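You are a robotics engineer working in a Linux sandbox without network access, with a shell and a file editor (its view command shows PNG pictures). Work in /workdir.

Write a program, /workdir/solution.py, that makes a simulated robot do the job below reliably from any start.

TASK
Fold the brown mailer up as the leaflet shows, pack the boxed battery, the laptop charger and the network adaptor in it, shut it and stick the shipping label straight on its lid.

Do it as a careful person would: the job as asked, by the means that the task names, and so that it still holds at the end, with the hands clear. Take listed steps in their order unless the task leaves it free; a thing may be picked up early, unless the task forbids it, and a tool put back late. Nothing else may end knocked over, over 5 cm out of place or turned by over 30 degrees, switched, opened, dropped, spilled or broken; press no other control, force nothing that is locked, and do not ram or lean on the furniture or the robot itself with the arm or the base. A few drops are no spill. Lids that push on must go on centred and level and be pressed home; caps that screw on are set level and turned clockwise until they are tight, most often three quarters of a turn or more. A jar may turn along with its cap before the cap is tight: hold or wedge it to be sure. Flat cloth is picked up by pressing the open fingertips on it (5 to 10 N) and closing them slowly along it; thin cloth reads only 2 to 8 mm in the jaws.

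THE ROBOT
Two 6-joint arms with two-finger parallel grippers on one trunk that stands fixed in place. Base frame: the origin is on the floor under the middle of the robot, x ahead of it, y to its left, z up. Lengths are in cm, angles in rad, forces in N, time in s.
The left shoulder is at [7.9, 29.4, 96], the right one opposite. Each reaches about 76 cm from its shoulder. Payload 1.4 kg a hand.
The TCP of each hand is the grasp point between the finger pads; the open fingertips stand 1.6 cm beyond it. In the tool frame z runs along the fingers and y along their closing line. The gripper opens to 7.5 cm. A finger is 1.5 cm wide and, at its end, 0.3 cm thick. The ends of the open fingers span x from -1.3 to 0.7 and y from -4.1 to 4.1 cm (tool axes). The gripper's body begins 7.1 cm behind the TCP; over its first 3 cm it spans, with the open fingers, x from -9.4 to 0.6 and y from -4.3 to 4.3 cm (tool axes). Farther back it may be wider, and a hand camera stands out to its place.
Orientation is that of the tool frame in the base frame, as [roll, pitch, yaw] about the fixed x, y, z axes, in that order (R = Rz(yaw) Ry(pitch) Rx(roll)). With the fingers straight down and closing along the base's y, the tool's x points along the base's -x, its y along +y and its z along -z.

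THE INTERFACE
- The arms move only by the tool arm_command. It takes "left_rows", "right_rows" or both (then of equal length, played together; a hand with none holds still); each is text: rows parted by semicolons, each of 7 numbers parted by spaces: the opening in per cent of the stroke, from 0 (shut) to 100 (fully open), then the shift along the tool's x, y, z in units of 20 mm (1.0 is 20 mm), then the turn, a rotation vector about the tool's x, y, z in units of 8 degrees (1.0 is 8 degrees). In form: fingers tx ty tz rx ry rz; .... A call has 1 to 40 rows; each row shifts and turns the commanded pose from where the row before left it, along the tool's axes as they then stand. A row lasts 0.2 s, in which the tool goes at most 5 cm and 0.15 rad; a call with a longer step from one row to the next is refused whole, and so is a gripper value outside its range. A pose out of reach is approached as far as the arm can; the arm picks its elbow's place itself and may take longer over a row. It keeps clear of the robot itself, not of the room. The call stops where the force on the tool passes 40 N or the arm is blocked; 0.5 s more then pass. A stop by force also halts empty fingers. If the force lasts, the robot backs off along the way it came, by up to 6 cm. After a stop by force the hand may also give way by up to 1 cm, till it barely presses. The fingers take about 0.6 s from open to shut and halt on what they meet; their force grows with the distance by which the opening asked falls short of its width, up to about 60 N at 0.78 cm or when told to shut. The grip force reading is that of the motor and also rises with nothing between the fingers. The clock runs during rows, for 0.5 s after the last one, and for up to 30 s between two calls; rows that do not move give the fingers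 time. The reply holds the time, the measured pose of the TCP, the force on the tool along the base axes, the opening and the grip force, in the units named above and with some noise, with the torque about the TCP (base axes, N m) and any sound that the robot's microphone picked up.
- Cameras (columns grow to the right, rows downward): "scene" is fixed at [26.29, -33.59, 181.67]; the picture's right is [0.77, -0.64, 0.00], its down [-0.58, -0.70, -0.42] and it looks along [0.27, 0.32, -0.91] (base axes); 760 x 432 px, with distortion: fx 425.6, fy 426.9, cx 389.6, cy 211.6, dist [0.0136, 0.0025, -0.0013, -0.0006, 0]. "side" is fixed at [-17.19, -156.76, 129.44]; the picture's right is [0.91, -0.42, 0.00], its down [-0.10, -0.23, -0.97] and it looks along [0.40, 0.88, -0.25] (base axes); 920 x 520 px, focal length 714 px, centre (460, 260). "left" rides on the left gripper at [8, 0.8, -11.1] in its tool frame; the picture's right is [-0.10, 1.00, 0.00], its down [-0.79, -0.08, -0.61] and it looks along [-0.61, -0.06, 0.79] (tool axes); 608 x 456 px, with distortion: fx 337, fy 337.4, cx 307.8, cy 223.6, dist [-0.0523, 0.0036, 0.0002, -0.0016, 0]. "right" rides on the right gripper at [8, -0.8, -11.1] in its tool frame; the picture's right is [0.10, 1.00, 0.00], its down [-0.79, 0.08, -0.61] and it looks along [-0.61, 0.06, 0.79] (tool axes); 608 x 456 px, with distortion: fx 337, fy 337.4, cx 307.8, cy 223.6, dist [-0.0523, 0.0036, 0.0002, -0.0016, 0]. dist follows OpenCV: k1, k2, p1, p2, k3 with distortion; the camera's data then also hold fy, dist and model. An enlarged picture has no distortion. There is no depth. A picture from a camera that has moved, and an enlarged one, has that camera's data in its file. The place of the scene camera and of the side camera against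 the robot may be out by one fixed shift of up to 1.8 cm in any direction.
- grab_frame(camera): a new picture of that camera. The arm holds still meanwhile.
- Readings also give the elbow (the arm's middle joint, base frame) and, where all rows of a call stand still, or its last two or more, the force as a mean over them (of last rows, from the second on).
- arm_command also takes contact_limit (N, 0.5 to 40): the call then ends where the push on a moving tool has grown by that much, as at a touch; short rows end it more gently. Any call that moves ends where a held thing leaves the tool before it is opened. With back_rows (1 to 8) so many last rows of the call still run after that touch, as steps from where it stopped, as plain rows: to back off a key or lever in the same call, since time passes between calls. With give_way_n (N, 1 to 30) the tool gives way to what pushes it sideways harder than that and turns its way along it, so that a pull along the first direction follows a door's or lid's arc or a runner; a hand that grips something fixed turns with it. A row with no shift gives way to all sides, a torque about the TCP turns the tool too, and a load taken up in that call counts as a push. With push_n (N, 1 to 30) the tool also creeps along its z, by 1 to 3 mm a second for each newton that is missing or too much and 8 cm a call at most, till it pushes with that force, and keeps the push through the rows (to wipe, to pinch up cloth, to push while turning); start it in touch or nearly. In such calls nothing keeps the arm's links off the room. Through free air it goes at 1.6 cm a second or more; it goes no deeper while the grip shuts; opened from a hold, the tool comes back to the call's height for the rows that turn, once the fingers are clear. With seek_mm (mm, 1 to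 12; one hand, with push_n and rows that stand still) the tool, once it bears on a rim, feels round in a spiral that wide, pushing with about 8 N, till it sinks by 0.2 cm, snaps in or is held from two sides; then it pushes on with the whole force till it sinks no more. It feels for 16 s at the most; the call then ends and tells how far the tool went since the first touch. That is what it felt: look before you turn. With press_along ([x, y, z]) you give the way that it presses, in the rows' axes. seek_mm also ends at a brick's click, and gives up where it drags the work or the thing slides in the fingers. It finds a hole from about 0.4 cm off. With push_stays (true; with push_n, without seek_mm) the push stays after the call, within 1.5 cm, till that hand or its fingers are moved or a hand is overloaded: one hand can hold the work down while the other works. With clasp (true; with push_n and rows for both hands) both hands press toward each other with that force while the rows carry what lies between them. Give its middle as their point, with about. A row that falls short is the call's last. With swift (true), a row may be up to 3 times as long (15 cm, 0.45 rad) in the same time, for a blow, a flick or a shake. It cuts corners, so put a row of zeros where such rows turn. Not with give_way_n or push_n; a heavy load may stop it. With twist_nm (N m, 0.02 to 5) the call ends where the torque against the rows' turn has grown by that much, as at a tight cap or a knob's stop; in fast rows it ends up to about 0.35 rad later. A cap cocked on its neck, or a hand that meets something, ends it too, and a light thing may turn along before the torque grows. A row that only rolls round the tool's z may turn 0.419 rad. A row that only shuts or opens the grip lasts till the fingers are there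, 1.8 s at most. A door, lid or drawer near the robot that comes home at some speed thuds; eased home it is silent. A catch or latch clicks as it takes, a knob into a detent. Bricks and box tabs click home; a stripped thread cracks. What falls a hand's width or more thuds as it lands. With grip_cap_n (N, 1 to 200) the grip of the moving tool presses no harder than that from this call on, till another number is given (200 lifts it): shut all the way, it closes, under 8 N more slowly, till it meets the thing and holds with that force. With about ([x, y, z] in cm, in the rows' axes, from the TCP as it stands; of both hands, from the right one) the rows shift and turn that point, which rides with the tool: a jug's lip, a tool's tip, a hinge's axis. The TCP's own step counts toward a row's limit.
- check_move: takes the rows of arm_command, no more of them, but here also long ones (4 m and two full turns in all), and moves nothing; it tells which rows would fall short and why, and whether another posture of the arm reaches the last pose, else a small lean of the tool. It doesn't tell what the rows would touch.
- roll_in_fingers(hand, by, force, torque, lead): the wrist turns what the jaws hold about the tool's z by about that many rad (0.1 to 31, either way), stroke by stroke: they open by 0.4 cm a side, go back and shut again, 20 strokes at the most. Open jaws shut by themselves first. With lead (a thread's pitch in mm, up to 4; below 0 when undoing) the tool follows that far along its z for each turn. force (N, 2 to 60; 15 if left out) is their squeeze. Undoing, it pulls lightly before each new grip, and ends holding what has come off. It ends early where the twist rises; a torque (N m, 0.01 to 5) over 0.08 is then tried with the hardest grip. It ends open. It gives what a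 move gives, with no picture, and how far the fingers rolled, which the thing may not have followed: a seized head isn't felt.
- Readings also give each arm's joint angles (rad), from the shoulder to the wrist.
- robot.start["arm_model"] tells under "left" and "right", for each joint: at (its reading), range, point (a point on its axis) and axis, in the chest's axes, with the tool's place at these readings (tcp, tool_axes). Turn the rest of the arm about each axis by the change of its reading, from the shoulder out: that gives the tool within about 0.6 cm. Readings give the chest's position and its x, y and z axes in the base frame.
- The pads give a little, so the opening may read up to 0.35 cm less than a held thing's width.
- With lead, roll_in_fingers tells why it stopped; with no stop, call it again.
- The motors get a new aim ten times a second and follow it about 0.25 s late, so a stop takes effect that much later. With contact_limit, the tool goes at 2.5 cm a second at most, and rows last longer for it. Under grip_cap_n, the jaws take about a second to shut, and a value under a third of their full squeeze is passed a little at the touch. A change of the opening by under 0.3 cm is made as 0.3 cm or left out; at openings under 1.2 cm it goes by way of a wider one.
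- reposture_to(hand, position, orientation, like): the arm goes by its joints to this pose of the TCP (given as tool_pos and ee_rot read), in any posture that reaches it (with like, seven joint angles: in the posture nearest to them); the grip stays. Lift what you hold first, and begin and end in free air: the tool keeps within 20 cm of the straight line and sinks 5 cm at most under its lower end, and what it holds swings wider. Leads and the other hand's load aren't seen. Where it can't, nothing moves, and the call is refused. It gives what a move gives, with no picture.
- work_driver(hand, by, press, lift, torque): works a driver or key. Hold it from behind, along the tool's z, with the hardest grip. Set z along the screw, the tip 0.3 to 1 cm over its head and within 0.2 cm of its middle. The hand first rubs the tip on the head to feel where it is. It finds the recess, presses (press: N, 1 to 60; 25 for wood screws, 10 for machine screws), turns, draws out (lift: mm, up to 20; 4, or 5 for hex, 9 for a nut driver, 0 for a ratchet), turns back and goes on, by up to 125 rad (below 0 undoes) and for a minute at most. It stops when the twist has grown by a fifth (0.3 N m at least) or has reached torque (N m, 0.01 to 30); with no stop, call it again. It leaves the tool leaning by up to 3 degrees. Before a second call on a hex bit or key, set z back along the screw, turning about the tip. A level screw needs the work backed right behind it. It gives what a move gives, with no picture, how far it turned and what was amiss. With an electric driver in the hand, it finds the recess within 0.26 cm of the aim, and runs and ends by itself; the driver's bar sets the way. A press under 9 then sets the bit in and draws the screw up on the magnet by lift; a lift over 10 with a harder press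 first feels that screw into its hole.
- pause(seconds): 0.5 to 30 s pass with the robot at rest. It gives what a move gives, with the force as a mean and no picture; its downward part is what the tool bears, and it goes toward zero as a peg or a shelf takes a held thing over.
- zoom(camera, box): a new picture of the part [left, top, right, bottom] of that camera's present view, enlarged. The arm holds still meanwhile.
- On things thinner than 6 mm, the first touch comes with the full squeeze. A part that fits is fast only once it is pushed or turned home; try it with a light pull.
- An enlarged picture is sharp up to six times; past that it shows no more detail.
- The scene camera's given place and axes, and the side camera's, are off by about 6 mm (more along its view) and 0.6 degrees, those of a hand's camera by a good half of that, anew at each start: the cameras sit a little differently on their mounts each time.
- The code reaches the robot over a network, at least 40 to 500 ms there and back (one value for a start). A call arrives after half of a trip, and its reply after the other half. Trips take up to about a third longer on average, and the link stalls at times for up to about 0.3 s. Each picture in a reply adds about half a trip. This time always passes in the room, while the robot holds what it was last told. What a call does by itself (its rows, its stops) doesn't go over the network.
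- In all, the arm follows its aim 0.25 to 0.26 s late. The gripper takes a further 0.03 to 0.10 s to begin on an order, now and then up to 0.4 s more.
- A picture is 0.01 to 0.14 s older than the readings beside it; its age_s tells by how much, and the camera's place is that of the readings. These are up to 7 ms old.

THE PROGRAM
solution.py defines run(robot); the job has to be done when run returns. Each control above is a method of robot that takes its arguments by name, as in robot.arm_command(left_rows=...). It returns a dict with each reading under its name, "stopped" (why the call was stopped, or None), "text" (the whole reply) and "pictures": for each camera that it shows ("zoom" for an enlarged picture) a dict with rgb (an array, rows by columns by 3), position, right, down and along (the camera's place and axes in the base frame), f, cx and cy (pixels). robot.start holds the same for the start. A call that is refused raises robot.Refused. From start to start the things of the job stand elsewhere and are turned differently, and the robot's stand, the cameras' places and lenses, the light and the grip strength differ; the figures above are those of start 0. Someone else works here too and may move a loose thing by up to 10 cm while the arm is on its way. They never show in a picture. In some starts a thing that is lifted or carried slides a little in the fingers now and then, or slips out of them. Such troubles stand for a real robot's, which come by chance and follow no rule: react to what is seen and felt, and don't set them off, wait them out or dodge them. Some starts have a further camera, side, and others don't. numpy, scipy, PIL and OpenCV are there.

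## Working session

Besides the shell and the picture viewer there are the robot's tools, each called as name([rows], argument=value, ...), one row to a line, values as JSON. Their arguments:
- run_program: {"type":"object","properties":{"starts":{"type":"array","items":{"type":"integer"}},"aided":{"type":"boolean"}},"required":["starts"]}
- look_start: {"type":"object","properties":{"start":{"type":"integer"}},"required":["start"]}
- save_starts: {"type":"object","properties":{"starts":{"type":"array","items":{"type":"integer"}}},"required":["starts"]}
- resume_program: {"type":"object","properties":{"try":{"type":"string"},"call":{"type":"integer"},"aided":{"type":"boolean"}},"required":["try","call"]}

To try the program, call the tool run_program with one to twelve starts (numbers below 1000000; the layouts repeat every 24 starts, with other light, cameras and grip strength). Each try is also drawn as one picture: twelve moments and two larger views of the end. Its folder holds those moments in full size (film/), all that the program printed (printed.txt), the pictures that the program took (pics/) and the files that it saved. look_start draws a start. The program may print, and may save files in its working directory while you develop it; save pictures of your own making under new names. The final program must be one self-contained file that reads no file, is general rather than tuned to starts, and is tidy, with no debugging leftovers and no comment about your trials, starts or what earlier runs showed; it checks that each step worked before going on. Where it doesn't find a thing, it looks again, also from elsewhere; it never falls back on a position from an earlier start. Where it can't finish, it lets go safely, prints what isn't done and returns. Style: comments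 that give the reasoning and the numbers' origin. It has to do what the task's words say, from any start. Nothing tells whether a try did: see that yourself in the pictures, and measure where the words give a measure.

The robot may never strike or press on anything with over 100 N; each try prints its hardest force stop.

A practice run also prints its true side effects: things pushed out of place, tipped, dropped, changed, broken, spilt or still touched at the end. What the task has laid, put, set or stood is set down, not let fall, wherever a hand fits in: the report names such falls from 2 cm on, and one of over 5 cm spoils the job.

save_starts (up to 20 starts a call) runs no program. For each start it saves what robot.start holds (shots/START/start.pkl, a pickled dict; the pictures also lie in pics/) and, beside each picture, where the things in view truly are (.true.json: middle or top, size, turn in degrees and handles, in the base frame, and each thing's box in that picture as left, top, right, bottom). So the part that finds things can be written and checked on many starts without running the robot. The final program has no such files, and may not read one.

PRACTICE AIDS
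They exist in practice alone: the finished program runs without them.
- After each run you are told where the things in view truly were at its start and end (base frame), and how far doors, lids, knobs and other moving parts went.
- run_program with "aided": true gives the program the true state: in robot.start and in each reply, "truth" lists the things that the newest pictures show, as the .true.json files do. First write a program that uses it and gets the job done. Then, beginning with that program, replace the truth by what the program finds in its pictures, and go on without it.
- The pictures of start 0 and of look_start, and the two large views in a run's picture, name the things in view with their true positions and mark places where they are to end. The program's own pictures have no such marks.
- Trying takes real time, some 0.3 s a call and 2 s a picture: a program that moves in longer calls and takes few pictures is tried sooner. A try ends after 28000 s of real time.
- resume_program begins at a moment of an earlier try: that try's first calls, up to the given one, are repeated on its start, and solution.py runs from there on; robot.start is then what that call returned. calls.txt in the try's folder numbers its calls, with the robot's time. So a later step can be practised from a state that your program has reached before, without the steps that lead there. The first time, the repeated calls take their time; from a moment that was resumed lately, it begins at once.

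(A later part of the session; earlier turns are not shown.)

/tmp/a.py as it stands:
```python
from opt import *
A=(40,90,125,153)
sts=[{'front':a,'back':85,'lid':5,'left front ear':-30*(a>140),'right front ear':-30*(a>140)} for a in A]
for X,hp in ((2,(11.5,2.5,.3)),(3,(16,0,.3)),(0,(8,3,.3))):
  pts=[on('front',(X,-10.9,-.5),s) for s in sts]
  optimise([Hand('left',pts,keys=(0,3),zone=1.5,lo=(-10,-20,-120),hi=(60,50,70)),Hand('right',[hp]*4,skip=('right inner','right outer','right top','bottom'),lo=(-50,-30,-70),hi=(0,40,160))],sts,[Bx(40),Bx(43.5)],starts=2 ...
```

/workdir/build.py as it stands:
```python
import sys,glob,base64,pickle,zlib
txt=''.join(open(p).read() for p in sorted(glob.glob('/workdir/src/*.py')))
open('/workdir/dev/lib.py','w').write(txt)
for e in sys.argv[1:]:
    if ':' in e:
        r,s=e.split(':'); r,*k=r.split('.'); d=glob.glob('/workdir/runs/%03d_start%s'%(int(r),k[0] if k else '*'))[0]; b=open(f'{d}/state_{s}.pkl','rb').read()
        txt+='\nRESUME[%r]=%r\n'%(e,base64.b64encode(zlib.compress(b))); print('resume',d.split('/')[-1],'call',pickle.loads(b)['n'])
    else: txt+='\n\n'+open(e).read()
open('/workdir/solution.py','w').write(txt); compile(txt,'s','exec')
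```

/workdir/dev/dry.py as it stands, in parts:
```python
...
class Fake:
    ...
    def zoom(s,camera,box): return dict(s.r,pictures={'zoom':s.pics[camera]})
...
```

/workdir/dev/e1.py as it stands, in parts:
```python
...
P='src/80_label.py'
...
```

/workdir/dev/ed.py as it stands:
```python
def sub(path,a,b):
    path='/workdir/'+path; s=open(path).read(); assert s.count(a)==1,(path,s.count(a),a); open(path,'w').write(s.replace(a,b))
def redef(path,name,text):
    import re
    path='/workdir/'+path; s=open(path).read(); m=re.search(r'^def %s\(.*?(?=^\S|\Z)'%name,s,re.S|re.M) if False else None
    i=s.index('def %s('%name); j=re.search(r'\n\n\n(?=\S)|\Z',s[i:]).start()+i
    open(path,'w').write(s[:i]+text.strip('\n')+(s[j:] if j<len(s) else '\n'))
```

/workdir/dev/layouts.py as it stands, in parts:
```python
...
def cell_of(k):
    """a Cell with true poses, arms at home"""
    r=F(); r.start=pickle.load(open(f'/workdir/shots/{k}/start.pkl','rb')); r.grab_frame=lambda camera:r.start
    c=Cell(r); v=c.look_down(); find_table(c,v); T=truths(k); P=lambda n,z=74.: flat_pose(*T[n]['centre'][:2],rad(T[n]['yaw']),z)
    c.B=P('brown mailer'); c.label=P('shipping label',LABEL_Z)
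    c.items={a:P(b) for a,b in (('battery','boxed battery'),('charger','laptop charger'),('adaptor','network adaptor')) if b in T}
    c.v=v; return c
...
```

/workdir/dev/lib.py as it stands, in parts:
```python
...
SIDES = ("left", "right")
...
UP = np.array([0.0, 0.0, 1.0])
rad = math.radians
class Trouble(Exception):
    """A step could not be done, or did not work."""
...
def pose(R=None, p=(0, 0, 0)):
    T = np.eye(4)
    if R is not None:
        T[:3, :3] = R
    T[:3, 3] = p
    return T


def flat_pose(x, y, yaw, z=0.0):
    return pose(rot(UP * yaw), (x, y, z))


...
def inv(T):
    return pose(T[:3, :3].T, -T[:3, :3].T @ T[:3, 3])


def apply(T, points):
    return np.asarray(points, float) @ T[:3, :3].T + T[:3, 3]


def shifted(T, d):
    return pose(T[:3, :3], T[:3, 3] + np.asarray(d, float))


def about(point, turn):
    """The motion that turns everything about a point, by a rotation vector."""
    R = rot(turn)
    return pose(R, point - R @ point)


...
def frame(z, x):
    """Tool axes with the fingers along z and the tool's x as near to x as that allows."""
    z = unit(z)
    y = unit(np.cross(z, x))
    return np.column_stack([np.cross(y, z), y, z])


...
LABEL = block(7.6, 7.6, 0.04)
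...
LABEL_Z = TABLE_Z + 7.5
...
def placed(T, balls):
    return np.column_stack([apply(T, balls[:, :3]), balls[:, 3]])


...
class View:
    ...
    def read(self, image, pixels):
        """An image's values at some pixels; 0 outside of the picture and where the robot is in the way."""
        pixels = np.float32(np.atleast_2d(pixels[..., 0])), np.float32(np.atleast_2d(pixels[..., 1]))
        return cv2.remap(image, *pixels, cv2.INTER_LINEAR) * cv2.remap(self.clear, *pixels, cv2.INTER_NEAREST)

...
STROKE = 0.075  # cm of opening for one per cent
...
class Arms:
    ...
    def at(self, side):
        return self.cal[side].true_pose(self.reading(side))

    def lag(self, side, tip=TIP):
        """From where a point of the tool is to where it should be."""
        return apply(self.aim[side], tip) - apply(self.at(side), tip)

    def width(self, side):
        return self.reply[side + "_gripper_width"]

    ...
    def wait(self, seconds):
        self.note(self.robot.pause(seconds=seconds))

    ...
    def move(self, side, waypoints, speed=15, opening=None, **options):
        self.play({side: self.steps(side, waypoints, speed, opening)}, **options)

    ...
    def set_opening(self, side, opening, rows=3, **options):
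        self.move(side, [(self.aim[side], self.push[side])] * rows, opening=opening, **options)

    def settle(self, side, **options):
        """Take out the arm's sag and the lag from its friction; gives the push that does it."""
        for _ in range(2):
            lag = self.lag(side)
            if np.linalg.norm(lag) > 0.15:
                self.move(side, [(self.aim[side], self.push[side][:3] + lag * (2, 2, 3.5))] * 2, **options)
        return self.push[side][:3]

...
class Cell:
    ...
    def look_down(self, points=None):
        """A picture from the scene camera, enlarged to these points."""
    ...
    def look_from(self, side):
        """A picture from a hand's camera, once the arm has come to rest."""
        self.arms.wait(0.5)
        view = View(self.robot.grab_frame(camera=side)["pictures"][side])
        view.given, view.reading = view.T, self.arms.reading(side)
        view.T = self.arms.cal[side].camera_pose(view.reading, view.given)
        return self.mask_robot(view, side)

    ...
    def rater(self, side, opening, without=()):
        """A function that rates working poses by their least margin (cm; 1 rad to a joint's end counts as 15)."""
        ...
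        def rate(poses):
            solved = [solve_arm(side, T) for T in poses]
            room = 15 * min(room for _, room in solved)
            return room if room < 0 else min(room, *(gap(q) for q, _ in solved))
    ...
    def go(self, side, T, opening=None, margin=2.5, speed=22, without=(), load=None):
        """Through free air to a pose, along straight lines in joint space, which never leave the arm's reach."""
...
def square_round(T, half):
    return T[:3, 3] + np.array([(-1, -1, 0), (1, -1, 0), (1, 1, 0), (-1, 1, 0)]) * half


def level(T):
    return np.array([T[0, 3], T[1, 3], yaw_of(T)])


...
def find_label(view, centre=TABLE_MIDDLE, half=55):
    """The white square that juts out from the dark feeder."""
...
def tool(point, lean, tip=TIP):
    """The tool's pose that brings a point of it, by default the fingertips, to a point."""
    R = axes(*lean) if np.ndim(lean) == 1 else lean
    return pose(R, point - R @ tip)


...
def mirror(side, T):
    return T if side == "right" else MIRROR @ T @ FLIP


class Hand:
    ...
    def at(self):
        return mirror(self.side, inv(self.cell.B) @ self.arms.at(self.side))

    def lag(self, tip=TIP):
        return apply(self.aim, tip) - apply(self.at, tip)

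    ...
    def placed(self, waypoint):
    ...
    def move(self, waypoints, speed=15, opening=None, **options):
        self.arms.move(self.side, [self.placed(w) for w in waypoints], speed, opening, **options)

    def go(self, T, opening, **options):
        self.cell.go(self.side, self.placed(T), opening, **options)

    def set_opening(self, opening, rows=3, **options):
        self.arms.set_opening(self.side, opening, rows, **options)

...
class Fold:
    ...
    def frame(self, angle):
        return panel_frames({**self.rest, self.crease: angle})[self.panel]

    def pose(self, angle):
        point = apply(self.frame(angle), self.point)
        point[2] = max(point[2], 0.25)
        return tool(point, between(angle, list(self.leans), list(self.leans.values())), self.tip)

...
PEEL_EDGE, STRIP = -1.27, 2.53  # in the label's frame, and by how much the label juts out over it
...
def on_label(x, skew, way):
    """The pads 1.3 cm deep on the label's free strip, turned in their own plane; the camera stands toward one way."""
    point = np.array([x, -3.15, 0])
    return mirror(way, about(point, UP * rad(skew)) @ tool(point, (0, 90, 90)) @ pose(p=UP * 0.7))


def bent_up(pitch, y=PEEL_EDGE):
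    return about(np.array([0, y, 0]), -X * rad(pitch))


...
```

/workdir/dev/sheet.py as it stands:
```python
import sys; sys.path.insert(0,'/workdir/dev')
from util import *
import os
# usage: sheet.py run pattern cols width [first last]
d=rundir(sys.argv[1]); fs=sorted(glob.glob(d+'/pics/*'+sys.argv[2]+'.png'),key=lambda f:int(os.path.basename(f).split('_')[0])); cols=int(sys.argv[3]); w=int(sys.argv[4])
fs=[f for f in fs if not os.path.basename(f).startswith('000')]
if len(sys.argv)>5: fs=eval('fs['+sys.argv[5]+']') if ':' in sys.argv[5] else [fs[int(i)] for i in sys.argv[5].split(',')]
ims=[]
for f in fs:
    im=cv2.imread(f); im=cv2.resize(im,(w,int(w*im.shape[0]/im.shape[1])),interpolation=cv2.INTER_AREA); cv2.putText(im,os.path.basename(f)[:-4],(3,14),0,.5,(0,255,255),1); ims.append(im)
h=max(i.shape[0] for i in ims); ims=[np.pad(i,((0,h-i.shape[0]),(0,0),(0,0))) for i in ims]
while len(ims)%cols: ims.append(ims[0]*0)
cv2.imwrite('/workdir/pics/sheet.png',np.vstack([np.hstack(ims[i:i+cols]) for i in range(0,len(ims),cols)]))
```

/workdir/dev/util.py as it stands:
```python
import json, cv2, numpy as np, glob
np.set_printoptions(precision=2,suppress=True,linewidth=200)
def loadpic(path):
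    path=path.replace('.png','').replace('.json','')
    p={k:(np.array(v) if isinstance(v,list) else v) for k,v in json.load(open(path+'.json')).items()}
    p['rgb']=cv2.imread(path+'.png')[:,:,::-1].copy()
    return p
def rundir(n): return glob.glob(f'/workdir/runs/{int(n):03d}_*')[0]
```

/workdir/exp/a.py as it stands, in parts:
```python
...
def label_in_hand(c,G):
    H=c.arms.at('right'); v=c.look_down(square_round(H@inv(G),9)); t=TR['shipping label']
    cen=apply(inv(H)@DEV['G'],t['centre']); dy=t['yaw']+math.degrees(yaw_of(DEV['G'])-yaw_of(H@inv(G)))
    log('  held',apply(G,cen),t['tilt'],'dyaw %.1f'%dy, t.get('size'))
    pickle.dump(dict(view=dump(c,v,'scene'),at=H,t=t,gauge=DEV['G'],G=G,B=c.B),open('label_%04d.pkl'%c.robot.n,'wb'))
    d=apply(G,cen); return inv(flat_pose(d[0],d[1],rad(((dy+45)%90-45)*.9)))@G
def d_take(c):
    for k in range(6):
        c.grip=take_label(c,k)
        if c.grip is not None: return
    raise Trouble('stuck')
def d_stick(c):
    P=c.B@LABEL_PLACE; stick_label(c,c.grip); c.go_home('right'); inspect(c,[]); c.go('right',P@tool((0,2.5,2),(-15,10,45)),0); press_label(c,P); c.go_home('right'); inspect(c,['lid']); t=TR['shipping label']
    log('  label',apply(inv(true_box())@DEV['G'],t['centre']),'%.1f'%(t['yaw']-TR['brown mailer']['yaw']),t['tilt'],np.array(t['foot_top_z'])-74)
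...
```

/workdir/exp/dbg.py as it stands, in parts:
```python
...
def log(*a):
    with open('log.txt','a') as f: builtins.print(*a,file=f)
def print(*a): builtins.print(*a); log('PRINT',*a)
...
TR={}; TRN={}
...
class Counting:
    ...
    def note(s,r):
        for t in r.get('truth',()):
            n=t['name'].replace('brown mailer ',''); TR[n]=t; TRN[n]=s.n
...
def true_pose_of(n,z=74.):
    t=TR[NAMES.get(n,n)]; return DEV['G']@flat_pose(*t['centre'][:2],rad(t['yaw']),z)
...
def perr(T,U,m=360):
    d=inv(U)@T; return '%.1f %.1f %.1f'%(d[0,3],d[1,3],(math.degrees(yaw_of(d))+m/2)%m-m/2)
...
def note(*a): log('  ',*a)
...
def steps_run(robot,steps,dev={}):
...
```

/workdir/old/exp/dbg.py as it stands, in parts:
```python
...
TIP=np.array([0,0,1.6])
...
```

```bash
cd /workdir; for r in 095 096 097 098 099 100; do dev/log 130 . $r | head -32; done
```

```text
## 095_start12
0.1 -0.1 -0.4 [66.3, -35.6, 81.5] y-115 t0 [81.5, 81.6]
-2.6 1.5 0 [-2.6 -2.2 0.6] [-2.6 -2.5 0.7] [-2.6 -2.4 0.9] 0.0 [66.3, -35.6, 82.2] y-115 t0 [81.5, 82.9]
3.0 1.3 20 [2.7 -1.7 1.9] [2.8 -2.6 1] [2.8 -2.6 1.2] 0.0 [66.5, -35.7, 82.2] y-115 t0 [81.5, 82.9]
0.4 0.7 0 [0.2 -2.8 1.1] [0.2 -2.9 1.1] [0.1 -2.8 1.2] 0.01 [66.4, -35.7, 82.2] y-115 t0 [81.4, 82.9]
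0.0 0.7 20 [0.1 -3 1] [-0 -3 1.1] [0 -2.8 1.3] 0.0 [66.4, -35.7, 82.2] y-115 t0 [81.4, 82.9]
== lab n114 t176 p5 cpu0 52.1 8.6 109 
## 096_start12
[(0, np.float64(1.3)), (5, np.float64(1.7)), (10, np.float64(2.1)), (15, np.float64(2.5)), (20, np.float64(2.9)), (30, np.float64(
0.1 -0.1 -0.3 [66.3, -35.6, 81.5] y-115 t0 [81.5, 81.6]
[0.2 -1.7 0.4] [0.2 -1.7 0.1]
(0, -3, 0) [0 -1.8 0] 0.02 [66.3, -35.6, 81.6] y-115 t0 [81.5, 81.7]
(0, -8, 0) [0 -1.8 -0] 0.02 [66.3, -35.6, 81.6] y-115 t0 [81.5, 81.7]
(0, -8, 5) [-0 -1.8 0.2] 0.02 [66.3, -35.6, 81.6] y-115 t0 [81.5, 81.7]
(0, 0, 8) [0.2 -1.6 0.5] 0.02 [66.3, -35.5, 81.6] y-115 t0 [81.5, 81.7]
clock: 141.5
left_tool_pos: [27.28, 18.1, 97.22]
left_ee_rot: [-3.128, 0.203, -3.102]
left_contact_force: [-1.3, -0.2, -0.7]
left_mean force: [-1.14, 0.89, -0.59]
left_ft_torque: [-0.04, 0.0, -0.02]
left_gripper_width: 0.0
left_grip_force: 33.7
left_joint angles: [0.482, -0.131, 0.0, 1.962, 1.129, 1.658, 0.513]
left_elbow: [4.7, 30.7, 122.21]
right_tool_pos: [62.72, -34.11, 82.75]
right_ee_rot: [-1.588, 0.033, -2.024]
right_contact_force: [-0.1, 0.9, -5.6]
right_mean force: [-0.04, 0.79, -6.66]
right_ft_torque: [0.02, 0.17, 0.08]
right_gripper_width: 0.02
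right_grip_force: 53.0
right_joint angles: [0.162, 1.173, 0.0, 1.778, -1.358, 2.187, -1.525]
right_elbow: [32.01, -25.8, 106.21]
right joints allow a turn about the tool's z of: [1.571, -0.349]
chest position: [0.02, -0.01, 96.0]
chest axes: [[1.0, 0.0, -0.0001], [0.0, 1.0, 0.0001], [0.0001, -0.0001, 1.0]]
== lab n90 t143 p5 cpu0 52.1 8.6 109 
## 097_start12
up [0.1 -1.6 0.5] 0.02 [66.3, -35.6, 81.9] y-115 t0 [81.5, 82.3]
 off [0.3 -4.6 0.2] 2.22 [66.3, -35.6, 81.5] y-115 t0 [81.5, 81.6]
back [0 -1.9 0.2] 0.02 [66.3, -35.6, 81.9] y-115 t0 [81.5, 82.3]
 off [0.3 -4.6 0.5] 2.22 [66.3, -35.6, 81.5] y-115 t0 [81.5, 81.6]
8 [0.1 -1.7 0.3] 0.02 [66.3, -35.6, 81.9] y-115 t0 [81.5, 82.3]
3 [0.1 -1.7 0.3] 0.02 [66.3, -35.6, 81.9] y-115 t0 [81.5, 82.3]
200 [0.1 -1.7 0.3] 0.02 [66.3, -35.6, 81.9] y-115 t0 [81.5, 82.3]
1 [0.1 -1.7 0.3] 0.02 [66.3, -35.6, 81.9] y-115 t0 [81.5, 82.3]
200 [0.1 -1.7 0.3] 0.02 [66.3, -35.6, 81.9] y-115 t0 [81.5, 82.3]
 off [0.4 -4.7 0.4] 2.22 [66.3, -35.6, 81.5] y-115 t0 [81.5, 81.6]
(1, 0, 0) [0.2 -1.8 0.3] 0.03 [66.3, -35.6, 81.9] y-115 t0 [81.5, 82.3]
(0, 1, 0) [0.4 -2 0.2] 0.03 [66.0, -35.5, 81.9] y-113 t0 [81.5, 82.3]
(0, 0, 1) [0.4 -2 0.3] 0.03 [66.0, -35.5, 81.9] y-113 t0 [81.5, 82.2]
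 off [0.4 -4.6 0.5] 2.22 [66.0, -35.5, 81.5] y-113 t0 [81.4, 81.6]
-0.5 [-1.3 -2.9 -0.3] 0.0 [66.0, -35.5, 81.2] y-113 t0 [80.7, 81.6]
0.5 [-1.3 -3 -0.2] 0.0 [66.0, -35.5, 81.2] y-113 t0 [80.8, 81.6]
1.5 [-1.2 -3 -0.2] 0.0 [66.0, -35.5, 81.2] y-113 t0 [80.9, 81.6]
2.5 [-1.2 -3 -0.2] 0.0 [66.0, -35.5, 81.2] y-113 t0 [80.9, 81.6]
3.5 [-1.2 -3 -0.2] 0.0 [66.0, -35.5, 81.2] y-113 t0 [80.9, 81.6]
 off [3.2 -5.9 0.4] 2.2 [65.9, -35.6, 81.5] y-112 t0 [81.5, 81.6]
== lab n143 t198 p21 cpu1 52.1 8.6 109 
## 098_start12
(0.5, 1.15) [0.4 -1.9 1.7]0.00 [0.3 -1.7 1.9]0.00 [0.2 -1.6 2]0.00 [0.2 -1.6 2.1]0.00 [0.2 -1.5 2.2]0.00 [0 -1.6 2.4]0.00
20 [0 -1.6 2.4] 0.0 [66.3, -35.6, 81.5] y-115 t0 [81.5, 81.6]
(0.25, 1.15) [0.1 -2 1.9]0.00 [0.2 -1.7 2.1]0.00 [0.2 -1.8 2]0.00 [0 -1.6 2.2]0.00 [0.1 -1.6 2.3]0.00 [0.1 -1.6 2.3]0.00
20 [0.1 -1.6 2.3] 0.0 [66.3, -35.6, 81.5] y-115 t0 [81.5, 81.6]
(0, 1.15) [-0.2 -1.9 1.8]0.00 [-0.4 -1.7 2.2]0.00 [-0.5 -1.7 2.1]0.00 [-0.5 -1.7 2.3]0.00
12 [-0.5 -1.7 2.3] 0.0 [66.3, -35.6, 81.5] y-115 t0 [81.4, 81.6]
(-0.25, 1.15) [-0.5 -1.9 1.9]0.00 [-0.7 -1.6 2.3]0.00
4 [-0.7 -1.6 2.3] 0.0 [66.3, -35.6, 81.5] y-115 t0 [81.5, 81.6]
(-0.5, 1.15) [-0.4 -2.2 1.2]0.00 [-0.6 -2 1.7]0.00 [-0.6 -1.9 1.7]0.00 [-0.7 -1.8 1.7]0.00 [-0.7 -1.7 1.9]0.00 [-0.8 -1.7 1.9]0.00
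26 [-1 -1.6 2.1] 0.0 [66.3, -35.6, 81.5] y-115 t0 [81.5, 81.6]
(-0.75, 1.15) [-0.8 -2 1.6]0.00 [-0.9 -1.8 1.8]0.00 [-0.8 -1.7 1.9]0.00 [-0.8 -1.7 1.8]0.00 [-0.8 -1.7 1.9]0.00 [-0.8 -1.7 2.1]0.0
26 [-1 -1.6 2.3] 0.0 [66.3, -35.6, 81.5] y-115 t0 [81.5, 81.6]
== lab n156 t219 p7 cpu1 52.1 8.6 109 
## 099_start12
(0.3, 1.3, 10) [0.4 -2.5 0.2] [0.3 -2.5 0.4]0.03 [0.3 -2.3 0.4]0.03 [0.2 -2.2 0.4]0.03 [0.2 -2.3 0.5]0.03 [-0.3 -2 2.5]0.03
25 [-0.3 -2 2.5] 0.03 [66.5, -35.5, 84.1] y-112 t6 [83.6, 84.7]
FAIL lab Trouble('free')
## 100_start12
(0.1, 1.2, 10, (22, 22)) [-0.2 -2.7 0.3] [-0.2 -2.6 0.6]0.02 [-0.2 -2.6 0.5]0.02
22 [-0.2 -2.6 0.5] 0.02 [66.3, -35.6, 81.8] y-115 t0 [81.5, 82.0]
(0.1, 0.9, 10, (22, 22)) [-0.6 -2.5 3.1] [-1.1 -1.8 7.7]0.00
22 [-1.1 -1.8 7.7] 0.0 [66.3, -35.6, 81.5] y-115 t0 [81.5, 81.6]
(0.4, 0.9, 10, (0, 0)) [0.3 -3 0.3] [0.4 -3 0.6]0.01 [0.4 -3 0.6]0.01
0 [0.4 -3 0.6] 0.01 [66.3, -35.6, 81.8] y-115 t0 [81.5, 82.0]
(1, 1.3, 10, (-10, 0, 10, 20, 30)) [0.9 -2.4 0.3] [0.9 -2.4 0.4]0.03 [1.2 -2.4 0.4]0.03 [0.4 -1.8 4]0.03
10 [0.4 -1.8 4] 0.03 [66.9, -35.3, 85.5] y-108 t6 [84.9, 86.2]
FAIL lab Trouble('free')
```

```bash
cd /workdir; cat > /tmp/t.py <<'E'
from layouts import *
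for k in range(24):
    c=cell_of(k); rate=c.rater('right',30,['label','mailer']); s=''
    for way in ('right','left'):
        ok=[p for p in range(10,131,5) if rate([c.label@bent_up(p)@on_label(.3,t,way)@pose(p=-UP*b) for t,b in((-15,3),(25,0))])>0.5]
        s+=' %s %s'%(way[0],(ok[0],ok[-1]) if ok else '-')
    print(k,c.label[:2,3].round(),s,end=' | ')
E
dev/py /tmp/t.py; python3 - <<'E'
import pickle,glob
E
grep -h -o "grip_force[^,]*" runs/107_start*/calls.txt | head -3; head -c 600 runs/107_start23/calls.txt; ls runs/107_start23
```

```text
0 [ 70. -27.]  r (10, 15) l - | 1 [ 55. -39.]  r - l (15, 75) | 2 [ 65. -32.]  r (10, 70) l (10, 65) | 3 [ 47. -37.]  r - l (30, 95) | 4 [ 58. -30.]  r (15, 80) l (15, 85) | 5 [ 55. -40.]  r (20, 90) l (20, 90) | 6 [ 64. -38.]  r (10, 35) l (10, 65) | 7 [ 68. -27.]  r (10, 25) l - | 8 [ 53. -28.]  r (90, 90) l (20, 90) | 9 [ 54. -37.]  r (20, 90) l (20, 90) | 10 [ 62. -24.]  r (10, 75) l (10, 75) | 11 [ 43. -39.]  r - l (35, 100) | 12 [ 66. -36.]  r (10, 55) l (10, 30) | 13 [ 55. -45.]  r (20, 85) l (20, 85) | 14 [ 56. -30.]  r (20, 80) l (20, 85) | 15 [ 46. -30.]  r (35, 100) l (35, 105) | 16 [ 43. -46.]  r - l (15, 90) | 17 [ 45. -29.]  r - l (35, 100) | 18 [ 35. -38.]  r (50, 115) l (60, 115) | 19 [ 60. -41.]  r - l (10, 65) | 20 [ 56. -42.]  r - l (10, 65) | 21 [ 70. -31.]  r (10, 55) l (10, 60) | 22 [ 48. -42.]  r - l (15, 80) | 23 [ 37. -46.]  r (105, 105) l (40, 105) | 1 2.5 s arm_command
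2 6.0 s arm_command
3 6.2 s grab_frame
4 6.9 s zoom
5 7.2 s zoom
6 10.1 s arm_command
7 12.8 s arm_command
8 12.9 s grab_frame
9 13.2 s zoom
10 16.1 s arm_command
11 17.3 s pause
12 17.4 s grab_frame
13 20.3 s arm_command
14 21.5 s pause
15 21.6 s grab_frame
16 25.7 s arm_command
17 26.9 s pause
18 27.1 s grab_frame
19 30.8 s arm_command
20 31.9 s pause
21 32.1 s grab_frame
22 36.6 s arm_command
23 37.8 s pause
24 38.0 s grab_frame
25 46.5 s arm_command
26 47.7 s pause
27 47.8 s grab_frame
28 51.7 s arm_command
29 52.9 s pause
30 53.0 s grab_frame
31 55.8 s arm_command
32 5calls.txt
film
film.png
log.txt
pics
printed.txt
solution.py
state_cal.pkl
state_lab.pkl
```

```bash
cd /workdir; cat > exp/l2.py <<'E'
def lab():
    t=TR['shipping label']; return '%.1f %.1f y%.0f t%.0f %s'%(*t['centre'][:2],t['yaw'],t['tilt'],t['foot_top_z'])
def trial(c,x,skew,pitch,marks,way='right',cap=200):
    arms=c.arms; rate=c.rater('right',50)
    looks=[c.label@bent_up(s)@on_label(0,5,way)@pose(p=(3,0,-11)) for s in range(80,44,-5)]
    c.go('right',max(looks,key=lambda T:min(rate([T]),1.5)),50)
    L=c.label=find_label(c.look_from('right'),c.label[:2,3],3); first=L@bent_up(pitch)@on_label(x,skew,way); push=None
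    def closing(a,play=0.): return (first@pose(p=UP*STRIP*(1-math.cos(rad(a)))),push,2*(STRIP*math.sin(rad(a))+play)/STROKE)
    around,_,op=closing(pitch,.9); c.go('right',around@pose(p=-UP*3),op,margin=1.5,speed=10); push=np.clip(arms.settle('right'),-4,4)
    arms.move('right',[(around,push)]*2,5); arms.move('right',[closing(a) for a in range(pitch,19,-10)]+[(first,push)],4); arms.set_opening('right',0,5,grip_cap_n=cap)
    log('pinch',x,skew,pitch,apply(inv(L)@arms.at('right'),TIP),arms.width('right'),arms.reply['right_grip_force'])
    for dx,sk,p,f in marks:
        T=L@bent_up(p)@on_label(x+dx,sk,way); F=(L@bent_up(p))[:3,:3]@np.array(f,float)
        arms.move('right',[(T,push+F)]*2,4); P=inv(L@bent_up(p))@arms.at('right')
        c.robot.zoom(camera='right',box=[200,120,420,300])
        log('  ',dx,sk,p,f,apply(P,TIP),'sk%.0f'%math.degrees(math.atan2(-P[0,2],P[1,2])),arms.width('right'),lab())
        t=TR['shipping label']
        if t['foot_top_z'][0]>81.8 or t['tilt']>2: raise Trouble('free')
    arms.move('right',[(T,push),(T,push),(T,push,op),(T,push),T@pose(p=-UP*6)],5)
def d_lab(c):
    c.label=true_pose_of('label',LABEL_Z)
    trial(c,.1,22,20,[(0,22,p,(0,-6,0)) for p in (20,40,60,75,90)]+[(0,22,90,(0,-14,0))])
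    trial(c,.1,22,20,[(0,s,20,(0,0,5)) for s in (22,10,0,-10,-20)])
    trial(c,-2.2,22,20,[(0,22,p,(0,-6,0)) for p in (20,60,90)]+[(0,22,90,(0,-14,0))])
    trial(c,1.2,-20,20,[(0,-20,p,(0,-6,0)) for p in (20,60,90)]+[(0,-20,90,(0,-14,0))])
def run(robot): steps_run(robot,[('cal',d_cal),('lab',d_lab)])
E
python3 build.py exp/dbg.py exp/trk.py exp/a.py exp/l2.py 94.5:cal
```

```text
resume 094_start5 call 72
```

resume_program(try="094_start5", call=72, aided=true)

```text
start 5: the program ran to its end; ended at 225 s after 56 calls; force stops 0; side effects: sp label is still touched; picture: runs/108_start5/film.png
truly, at the start (base frame, cm): brown mailer middle [43.8, 1.0, 74.1], turned -82.0 degrees; boxed battery middle [65.4, 29.9, 74.8], turned 63.0 degrees; brown mailer inside top [44.2, 1.0, 74.3], turned -82.0 degrees; laptop charger middle [49.8, 38.4, 75.1], turned 159.0 degrees; network adaptor middle [44.2, -38.0, 74.8], turned 30.0 degrees; shipping label middle [54.9, -39.8, 81.5], turned -96.0 degrees; brown mailer right front ear middle [37.2, -12.2, 74.1], turned to -0.0 degrees (shut 90.0, open 0.0); brown mailer front wall middle [35.4, -0.2, 74.1], turned to -0.0 degrees (shut 90.0, open 0.0); brown mailer right outer wall middle [45.8, -12.9, 74.1], turned to -0.0 degrees (shut 90.0, open 0.0); brown mailer right wall top middle [46.3, -16.8, 74.1], turned to 0.0 degrees (shut 90.0, open 0.0); brown mailer right inner wall middle [46.9, -20.7, 74.1], turned to 0.0 degrees (shut 90.0, open 0.0); brown mailer right back ear middle [53.8, -9.9, 74.1], turned to 0.0 degrees (shut 90.0, open 0.0); brown mailer left inner wall middle [40.7, 22.6, 74.1], turned to 0.0 degrees (shut 90.0, open 0.0); brown mailer left front ear middle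 [33.8, 11.8, 74.1], turned to -0.0 degrees (shut 90.0, open 0.0); brown mailer back wall middle [52.3, 2.2, 74.1], turned to -0.0 degrees (shut 90.0, open 0.0); brown mailer left wall top middle [41.3, 18.8, 74.1], turned to 0.0 degrees (shut 90.0, open 0.0)
truly, at the end (base frame, cm): brown mailer middle [43.8, 1.0, 74.1], turned -82.0 degrees; boxed battery middle [65.4, 29.9, 74.8], turned 63.0 degrees; brown mailer inside top [44.2, 1.0, 74.3], turned -82.0 degrees; laptop charger middle [49.8, 38.4, 75.1], turned 159.0 degrees; network adaptor middle [44.2, -38.0, 74.8], turned 30.0 degrees; shipping label middle [55.0, -39.9, 83.1], turned -97.0 degrees; label feeder middle [59.5, -40.2, 77.7], turned -97.0 degrees; brown mailer right inner wall middle [46.9, -20.7, 74.1], turned to 0.0 degrees (shut 90.0, open 0.0); brown mailer right wall top middle [46.3, -16.8, 74.1], turned to 0.0 degrees (shut 90.0, open 0.0); brown mailer right outer wall middle [45.8, -12.9, 74.1], turned to -0.0 degrees (shut 90.0, open 0.0); brown mailer right back ear middle [53.8, -9.9, 74.1], turned to 0.0 degrees (shut 90.0, open 0.0); brown mailer left inner wall middle [40.7, 22.6, 74.1], turned to 0.0 degrees (shut 90.0, open 0.0); brown mailer right front ear middle [37.2, -12.2, 74.1], turned to -0.0 degrees (shut 90.0, open 0.0); brown mailer right lid wing middle [62.1, -8.4, 74.1], turned to 0.0 degrees (shut 90.0, open 0.0); brown mailer left wall top middle [41.3, 18.8, 74.1], turned to 0.0 degrees (shut 90.0, open 0.0); brown mailer left front ear middle [33.8, 11.8, 74.1], turned to -0.0 degrees (shut 90.0, open 0.0)
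truly, parts that move: brown mailer right front ear turns from 90 (shut) to 0 (open) degrees: -0 at the start, -0 to -0 on the way, -0 at the end; brown mailer front wall turns from 90 (shut) to 0 (open) degrees: -0 at the start, -0 to -0 on the way, -0 at the end; brown mailer right outer wall turns from 90 (shut) to 0 (open) degrees: -0 at the start, -0 to -0 on the way, -0 at the end; brown mailer right wall top turns from 90 (shut) to 0 (open) degrees: 0 at the start, 0 to 0 on the way, 0 at the end; brown mailer right inner wall turns from 90 (shut) to 0 (open) degrees: 0 at the start, 0 to 0 on the way, 0 at the end; brown mailer right back ear turns from 90 (shut) to 0 (open) degrees: 0 at the start, 0 to 0 on the way, 0 at the end; brown mailer left inner wall turns from 90 (shut) to 0 (open) degrees: 0 at the start, 0 to 0 on the way, 0 at the end; brown mailer left front ear turns from 90 (shut) to 0 (open) degrees: -0 at the start, -0 to -0 on the way, -0 at the end
```

```bash
cd /workdir; dev/log 150
```

```text
## 108_start5
pinch 0.1 22 20 [-0.2 -2.4 0.6] 0.03 51.7
 0 22 20 (0, -6, 0) [-0.2 -2.6 0.2] sk22 0.03 54.9 -39.8 y-96 t0 [81.5, 82.4]
 0 22 40 (0, -6, 0) [-0.1 -2.4 -0] sk22 0.03 54.9 -39.8 y-96 t0 [81.5, 83.2]
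 0 22 60 (0, -6, 0) [-0.2 -2.3 -0.2] sk22 0.03 54.9 -39.9 y-96 t0 [81.5, 83.8]
 0 22 75 (0, -6, 0) [-0.2 -2.5 -0.2] sk22 0.03 54.9 -39.9 y-96 t0 [81.5, 84.0]
 0 22 90 (0, -6, 0) [-0.2 -2.8 -0.3] sk22 0.03 54.9 -39.9 y-96 t0 [81.5, 84.1]
 0 22 90 (0, -14, 0) [-0.1 -3.6 0.1] sk22 0.0 55.1 -39.8 y-96 t2 [81.7, 84.5]
pinch 0.1 22 20 [-0.3 -2.7 0.7] 0.03 50.7
 0 22 20 (0, 0, 5) [-0.3 -2.7 0.4] sk23 0.03 54.9 -39.8 y-96 t0 [81.5, 82.5]
 0 10 20 (0, 0, 5) [-0.1 -2.8 0.4] sk11 0.03 54.9 -39.8 y-97 t0 [81.5, 82.4]
 0 0 20 (0, 0, 5) [-0 -2.8 0.4] sk1 0.03 55.0 -39.7 y-97 t0 [81.5, 82.5]
 0 -10 20 (0, 0, 5) [0.2 -2.9 0.4] sk-10 0.03 55.0 -39.7 y-97 t0 [81.5, 82.4]
 0 -20 20 (0, 0, 5) [0.5 -3 0.3] sk-20 0.03 55.0 -39.7 y-97 t0 [81.5, 82.5]
pinch -2.2 22 20 [-2.7 -2.7 0.7] 0.0 50.6
 0 22 20 (0, -6, 0) [-2.7 -2.9 0.2] sk23 0.0 55.0 -39.7 y-97 t0 [81.5, 82.5]
 0 22 60 (0, -6, 0) [-2.7 -3.3 0.2] sk23 0.0 55.0 -39.9 y-97 t18 [81.5, 84.7]
FAIL lab Trouble('free')
```

```bash
cd /workdir; ls runs/108_start5/pics | grep zoom.png | wc -l; python3 dev/sheet.py 108 zoom 3 400 4,5,6,10,11,12
```

```text
13
```

View /workdir/pics/sheet.png

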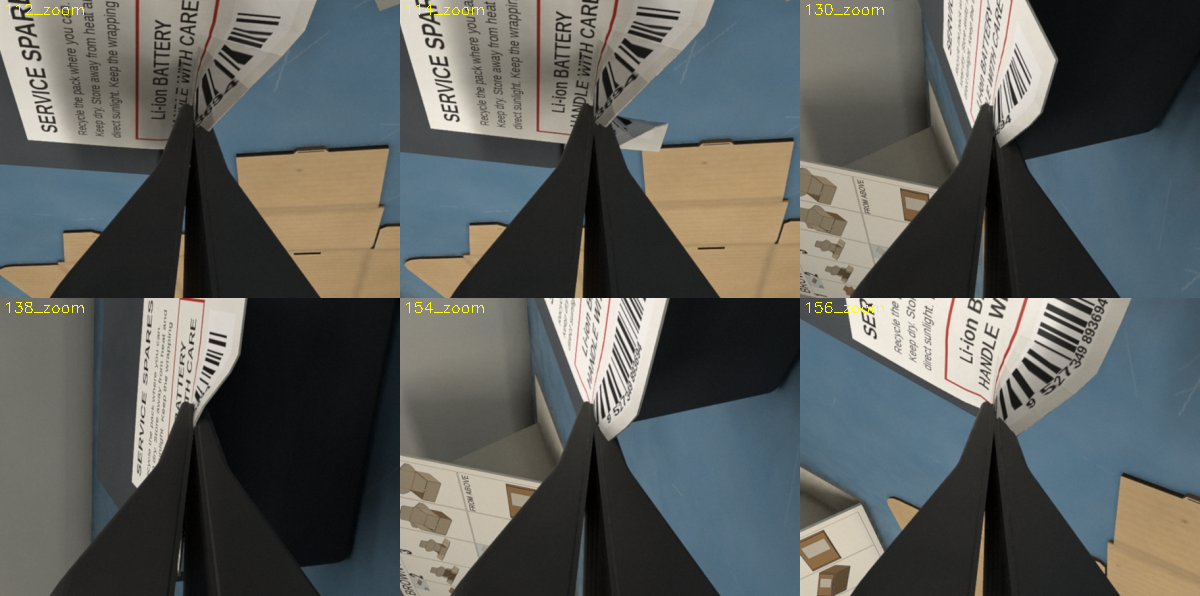

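```bash
cd /workdir; python3 - <<'E'
s=open('exp/l2.py').read(); i=s.index('def d_lab')
s=s[:i].replace("if t['foot_top_z'][0]>81.8 or t['tilt']>2: raise Trouble('free')","if t['foot_top_z'][0]>82.2: c.look_down(square_round(arms.at('right'),12)); raise Trouble('free')")
open('exp/l2.py','w').write(s+'''def d_lab(c):
    c.label=true_pose_of('label',LABEL_Z)
    trial(c,-2.0,22,20,[(0,22,20,(0,0,f)) for f in (3,6,9)]+[(0,22,20,(0,-8,4))]+[(0,22,p,(0,-6,0)) for p in (30,40,50,60)]+[(0,22,60,(0,-f,0)) for f in (8,10,12)])
def run(robot): steps_run(robot,[('cal',d_cal),('lab',d_lab)])
''')
E
python3 build.py exp/dbg.py exp/trk.py exp/a.py exp/l2.py 94.5:cal
```

```text
resume 094_start5 call 72
```

resume_program(try="094_start5", call=72, aided=true)

```text
start 5: the program ran to its end; ended at 145 s after 15 calls; force stops 0; side effects: sp label is still touched; picture: runs/109_start5/film.png
truly, at the start (base frame, cm): brown mailer middle [43.8, 1.0, 74.1], turned -82.0 degrees; boxed battery middle [65.4, 29.9, 74.8], turned 63.0 degrees; brown mailer inside top [44.2, 1.0, 74.3], turned -82.0 degrees; laptop charger middle [49.8, 38.4, 75.1], turned 159.0 degrees; network adaptor middle [44.2, -38.0, 74.8], turned 30.0 degrees; shipping label middle [54.9, -39.8, 81.5], turned -96.0 degrees; brown mailer right front ear middle [37.2, -12.2, 74.1], turned to -0.0 degrees (shut 90.0, open 0.0); brown mailer front wall middle [35.4, -0.2, 74.1], turned to -0.0 degrees (shut 90.0, open 0.0); brown mailer right outer wall middle [45.8, -12.9, 74.1], turned to -0.0 degrees (shut 90.0, open 0.0); brown mailer right wall top middle [46.3, -16.8, 74.1], turned to 0.0 degrees (shut 90.0, open 0.0); brown mailer right inner wall middle [46.9, -20.7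, 74.1], turned to 0.0 degrees (shut 90.0, open 0.0); brown mailer right back ear middle [53.8, -9.9, 74.1], turned to 0.0 degrees (shut 90.0, open 0.0); brown mailer left inner wall middle [40.7, 22.6, 74.1], turned to 0.0 degrees (shut 90.0, open 0.0); brown mailer left front ear middle [33.8, 11.8, 74.1], turned to -0.0 degrees (shut 90.0, open 0.0); brown mailer back wall middle [52.3, 2.2, 74.1], turned to -0.0 degrees (shut 90.0, open 0.0); brown mailer left wall top middle [41.3, 18.8, 74.1], turned to 0.0 degrees (shut 90.0, open 0.0)
truly, at the end (base frame, cm): brown mailer middle [43.8, 1.0, 74.1], turned -82.0 degrees; boxed battery middle [65.4, 29.9, 74.8], turned 63.0 degrees; brown mailer inside top [44.2, 1.0, 74.3], turned -82.0 degrees; laptop charger middle [49.8, 38.4, 75.1], turned 159.0 degrees; network adaptor middle [44.2, -38.0, 74.8], turned 30.0 degrees; shipping label middle [56.7, -40.2, 85.3], turned -96.0 degrees; label feeder middle [59.4, -40.3, 77.7], turned -96.0 degrees; brown mailer right inner wall middle [46.9, -20.7, 74.1], turned to 0.0 degrees (shut 90.0, open 0.0); brown mailer right wall top middle [46.3, -16.8, 74.1], turned to 0.0 degrees (shut 90.0, open 0.0); brown mailer right outer wall middle [45.8, -12.9, 74.1], turned to -0.0 degrees (shut 90.0, open 0.0); brown mailer left inner wall middle [40.7, 22.6, 74.1], turned to 0.0 degrees (shut 90.0, open 0.0); brown mailer right back ear middle [53.8, -9.9, 74.1], turned to 0.0 degrees (shut 90.0, open 0.0); brown mailer left wall top middle [41.3, 18.8, 74.1], turned to 0.0 degrees (shut 90.0, open 0.0); brown mailer right front ear middle [37.2, -12.2, 74.1], turned to -0.0 degrees (shut 90.0, open 0.0); brown mailer right lid wing middle [62.1, -8.4, 74.1], turned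 to 0.0 degrees (shut 90.0, open 0.0); brown mailer left front ear middle [33.8, 11.8, 74.1], turned to -0.0 degrees (shut 90.0, open 0.0)
truly, parts that move: brown mailer right front ear turns from 90 (shut) to 0 (open) degrees: -0 at the start, -0 to -0 on the way, -0 at the end; brown mailer front wall turns from 90 (shut) to 0 (open) degrees: -0 at the start, -0 to -0 on the way, -0 at the end; brown mailer right outer wall turns from 90 (shut) to 0 (open) degrees: -0 at the start, -0 to -0 on the way, -0 at the end; brown mailer right wall top turns from 90 (shut) to 0 (open) degrees: 0 at the start, 0 to 0 on the way, 0 at the end; brown mailer right inner wall turns from 90 (shut) to 0 (open) degrees: 0 at the start, 0 to 0 on the way, 0 at the end; brown mailer right back ear turns from 90 (shut) to 0 (open) degrees: 0 at the start, 0 to 0 on the way, 0 at the end; brown mailer left inner wall turns from 90 (shut) to 0 (open) degrees: 0 at the start, 0 to 0 on the way, 0 at the end; brown mailer left front ear turns from 90 (shut) to 0 (open) degrees: -0 at the start, -0 to -0 on the way, -0 at the end
```

```bash
cd /workdir; dev/log 150
```

```text
## 109_start5
pinch -2.0 22 20 [-2.2 -2.5 0.6] 0.0 51.1
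 0 22 20 (0, 0, 3) [-2.3 -2.6 0.3] sk22 0.0 54.9 -39.8 y-96 t0 [81.5, 82.5]
 0 22 20 (0, 0, 6) [-1.9 -2.2 4.2] sk22 0.0 56.7 -40.2 y-96 t9 [84.5, 86.1]
FAIL lab Trouble('free')
```

```bash
cd /workdir; cat > src/80_label.py <<'E'


# ---------------------------------------------------------------------------
# Leaflet step 10: the label
# ---------------------------------------------------------------------------
PEEL_EDGE, STRIP = -1.27, 2.53  # in the label's frame, and by how much the label juts out over it
LABEL_PLACE = pose(p=(1.5, 0, 7.45))  # on the lid, as the leaflet draws it


def on_label(skew, way):
    """The pads 1.3 cm deep on a corner of the label's free strip, for it peels only from a corner.
    They are turned in their own plane by the skew, and the camera stands toward one way."""
    point = np.array([-2.45 - 0.9 * max(math.tan(rad(skew)), 0), -3.15, 0])
    return mirror(way, about(point, UP * rad(skew)) @ tool(point, (0, 90, 90)) @ pose(p=UP * 0.7))


def bent_up(pitch, y=PEEL_EDGE):
    return about(np.array([0, y, 0]), -X * rad(pitch))


def label_approach(cell):
    """The pitch, skew and way round to take the label with: as flat and as straight as the arm allows."""
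    rate = cell.rater("right", 50, ["label", "mailer"])

    def worth(choice):
        pitch, skew, way = choice
        T = cell.label @ bent_up(pitch) @ on_label(skew, way)
        return (min(rate([T, T @ pose(p=-UP * 3), shifted(T, UP * 6)]), 1.5)
                - 0.02 * abs(skew - 5) - 0.02 * pitch - 0.7 * (way == "left"))

    return max(itertools.product(range(15, 56, 5), range(-30, 31, 5), SIDES), key=worth)


def label_needs(cell):
    G = on_label(*label_approach(cell)[1:])
    return [("right", LABEL_PLACE @ bent_up(pitch) @ G @ pose(p=-UP * back)) for pitch, back in ((30, 0), (58, 5))]


def take_label(cell):
    """Pinch the label and peel it off the feeder; gives the hand's pose in the label's frame."""
    arms, (pitch, skew, way) = cell.arms, label_approach(cell)
    G, rate = on_label(skew, way), cell.rater("right", 50)
    looks = [cell.label @ bent_up(steep) @ G @ pose(p=(4, 0, -11)) for steep in range(80, 44, -5)]
    cell.go("right", max(looks, key=lambda T: min(rate([T]), 1.5)), 50)
    L = find_label(cell.look_from("right"), cell.label[:2, 3], 2)
    if L is None:
        raise Trouble("the label is not where it was")
    note("label", pitch, skew, way, perr(L, true_pose_of("label")))
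    T = L @ bent_up(pitch) @ G

    def closing(angle, play=0.0):
        # The glue keeps the strip's edge from sliding on the lower pad, so the hand draws back as the strip bends up.
        return (T @ pose(p=UP * STRIP * (1 - math.cos(rad(angle)))), push,
                2 * (STRIP * math.sin(rad(angle)) + play) / STROKE)

    push = None
    around, _, opening = closing(pitch, 0.9)
    cell.go("right", around @ pose(p=-UP * 3), opening, margin=1.5, speed=10)
    push = np.clip(arms.settle("right"), -4, 4)
    arms.move("right", [(around, push)] * 2, 5)
    arms.move("right", [closing(angle) for angle in range(pitch, 19, -10)] + [(T, push)], 4)
    arms.set_opening("right", 0, 5, grip_cap_n=200)
    error = level(inv(L @ bent_up(pitch)) @ arms.at("right") @ inv(G))
    note("  shut", apply(inv(L @ bent_up(pitch)) @ arms.at("right"), TIP), arms.width("right"))
    # The feeder tips at about 14 N. As long as the label is on it, it holds the hand down.
    for force in (5, 8, 11):
        arms.move("right", [(T, push + UP * force)] * 2, 4)
        note("  lift", force, "%.1f" % arms.lag("right")[2])
        if arms.lag("right")[2] < -1:
            arms.move("right", [shifted(T, L[:3, :3] @ (0, -2, 9))], 6)
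            return flat_pose(*error) @ G
    arms.move("right", [(T, push), (T, push), (T, push, opening), (T, push), T @ pose(p=-UP * 6)], 5)
    raise Trouble("the label stays on the feeder")


def stick_label(cell, G):
    arms, place = cell.arms, cell.B @ LABEL_PLACE
    # Held straight, the label comes down far edge first, so that is where it has to be aimed.
    cell.go("right", shifted(place @ bent_up(25, 3.8) @ G, UP * 4), speed=12, load=placed(inv(G), np.column_stack([LABEL.rim, np.ones(len(LABEL.rim))])))
    G = label_in_hand(cell, G)
    touching = place @ bent_up(25, 3.8) @ G
    arms.move("right", [shifted(touching, UP * 2.5)], 5)
    push = arms.settle("right")
    arms.move("right", [(touching, push)] + [(shifted(place @ bent_up(pitch) @ G, UP * 0.3), push)
                                             for pitch in (30, 40, 50, 58)], 4)
    T = place @ bent_up(58) @ G
    arms.move("right", [(T, push), (T, -7 * UP)], 3)
    arms.wait(2)
    off = shifted(T, T[:3, 1] * np.sign(T[2, 1]) * 0.4)
    arms.move("right", [T, (off, None, 14), off, off])
    arms.move("right", [off @ pose(p=-UP * 5)], 3)


def press_label(cell, place):
    for x, y in itertools.product((0, -2.5, 2.5), (2.5, 0, -2.6)):
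        T = place @ tool((x, y, 0), (-15, 10, 45))
        cell.arms.move("right", [shifted(T, UP * 2), T, (T, -9 * UP), (T, -9 * UP), T, shifted(T, UP * 2)], 8, 0)
E
cd dev; cat > /tmp/e.py <<'E'
from ed import *
s=open('/workdir/exp/a.py').read(); i=s.index('def d_take'); j=s.index('def d_stick')
open('/workdir/exp/a.py','w').write(s[:i]+'def d_take(c): c.grip=take_label(c)\n'+s[j:])
E
PYTHONPATH=. python3 /tmp/e.py; cd ..; cat > /tmp/t.py <<'E'
from layouts import *
for k in range(24):
    c=cell_of(k); print(k,*label_approach(c),end='; ')
E
python3 build.py exp/dbg.py exp/trk.py exp/a.py 94.3:up2; dev/py /tmp/t.py; sed -n '/^def rolling\|^ROLL\|^def roll_end/,$p' src/60_fold.py | head -5; grep -n "^def \|^[A-Z_]* = " src/60_fold.py src/56_place.py | cut -c1-110
```

```text
resume 094_start3 call 337
0 15 5 right; 1 15 5 right; 2 15 5 right; 3 35 5 right; 4 15 5 right; 5 20 5 right; 6 15 5 right; 7 15 5 right; 8 25 5 right; 9 25 5 right; 10 15 5 right; 11 40 5 right; 12 15 5 right; 13 20 5 right; 14 15 5 right; 15 35 5 right; 16 15 5 left; 17 35 5 right; 18 45 5 right; 19 15 5 right; 20 15 -5 right; 21 15 5 right; 22 15 5 left; 23 45 5 right; def rolling(outer, roll, force=0.0):
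    """The fingers open as they roll the inner wall over, so that one of them stays outside the outer wall."""
    share, upright = np.interp(roll, (10, 90), (0, 1)), np.interp(outer, (45, 90), (0, 1))
    return behind_end_wall(outer, roll, 0.8 + 1.2 * share, (-52 + 32 * share * upright, 28 + 5 * (upright + share), 8 * share - 8),
                           force, np.clip((roll - 10) * 2.5, 0, 100))
src/60_fold.py:6:HOLD_BACK_WALL = tool((4, 8, 0.3), (-35, 10, 10))
src/60_fold.py:7:HOLD_MIDDLE = tool((1, 0, 0.3), (-11, 3, 17))
src/60_fold.py:8:HOLD_END = tool((7, 0.5, 0.3), (-35, 8, 80))
src/60_fold.py:9:HOLD_INNER_WALL = tool((20.5, 0, 0.3), (-40, 0, 90))
src/60_fold.py:10:FRONT_LEANS = {0: (-16, 35, 90), 90: (-22, 40, 90)}
src/60_fold.py:11:FRONT_UP = Fold("front", "front", (5, -10.5, -0.5), FRONT_LEANS, 26)
src/60_fold.py:12:FRONT_OVER = Fold("front", "front", (-4, -10.9, -0.5), FRONT_LEANS, 24)
src/60_fold.py:14:BACK_UP = Fold("back", "flap", (8.7, 24.5, -0.9), {12: (-42, 34, -15), 60: (-62, 22, -15), 1
src/60_fold.py:18:def at_front_edge(angle, radius=17.02):
src/60_fold.py:23:def crack(hand):
src/60_fold.py:46:def raise_front(cell, hand, count):
src/60_fold.py:67:def raise_back(cell, hand, count):
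src/60_fold.py:81:def behind_lid(back, lid, panel, point, lean, moment, drag=0.0):
src/60_fold.py:87:BACK_OVER = [behind_lid(*row) for row in (
src/60_fold.py:91:BACK_EASED = [behind_lid(*row) for row in (
src/60_fold.py:96:def get_behind_lid(cell, hand):
src/60_fold.py:104:def hold_inner_wall(holder):
src/60_fold.py:109:def overbend_back(cell, hand, count):
src/60_fold.py:121:def overbend_front(cell, hand, count):
src/60_fold.py:134:def wall_needs(side):
src/60_fold.py:140:def place_blank(cell):
src/60_fold.py:146:def fold_walls(cell):
src/60_fold.py:159:def on_front_wall(angle):
src/60_fold.py:163:def pinch(hand, force=15):
src/60_fold.py:179:def unpinch(cell):
src/60_fold.py:188:def ear_fold(wall, angles):
src/60_fold.py:194:def fold_ear(cell, hand, wall, count):
src/60_fold.py:210:def fold_ears(cell, hand):
src/60_fold.py:223:def behind_end_wall(outer, roll, y, lean=(-52, 20, -8), force=0.0, opening=0):
src/60_fold.py:231:def rolling(outer, roll, force=0.0):
src/60_fold.py:238:def raise_end_wall(cell, hand, count):
src/60_fold.py:257:def straighten_back(cell, hand, count):
src/60_fold.py:267:def astride_end_wall(angle, reach, push=(0, 0, 0), opening=None, tx=0):
src/60_fold.py:275:def roll_end_wall(cell, hand, count):
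src/60_fold.py:309:def end_needs(side):
src/60_fold.py:315:def raise_end(cell, hand):
src/60_fold.py:320:def roll_end(cell, hand):
src/56_place.py:7:PIVOT = pose(p=(0, 3, 0))  # the blank needs the least room when it turns about this point
src/56_place.py:8:NOTCH = np.array([12.9, 12.55, 0.1])  # between a back ear and a wing, where the gap is 2.6 
src/56_place.py:11:def low_rim(angles):
src/56_place.py:16:def work_balls(B, needs):
src/56_place.py:23:def best_place(cell, needs, lenience=0.0):
src/56_place.py:46:def notches(B, signs):
src/56_place.py:50:def slide_path(cell, goal):
src/56_place.py:88:def slide_blank(cell, path):
src/56_place.py:126:def slide_by_wall(cell, path, side):
src/56_place.py:135:def make_room(cell, needs, holder=None):
```

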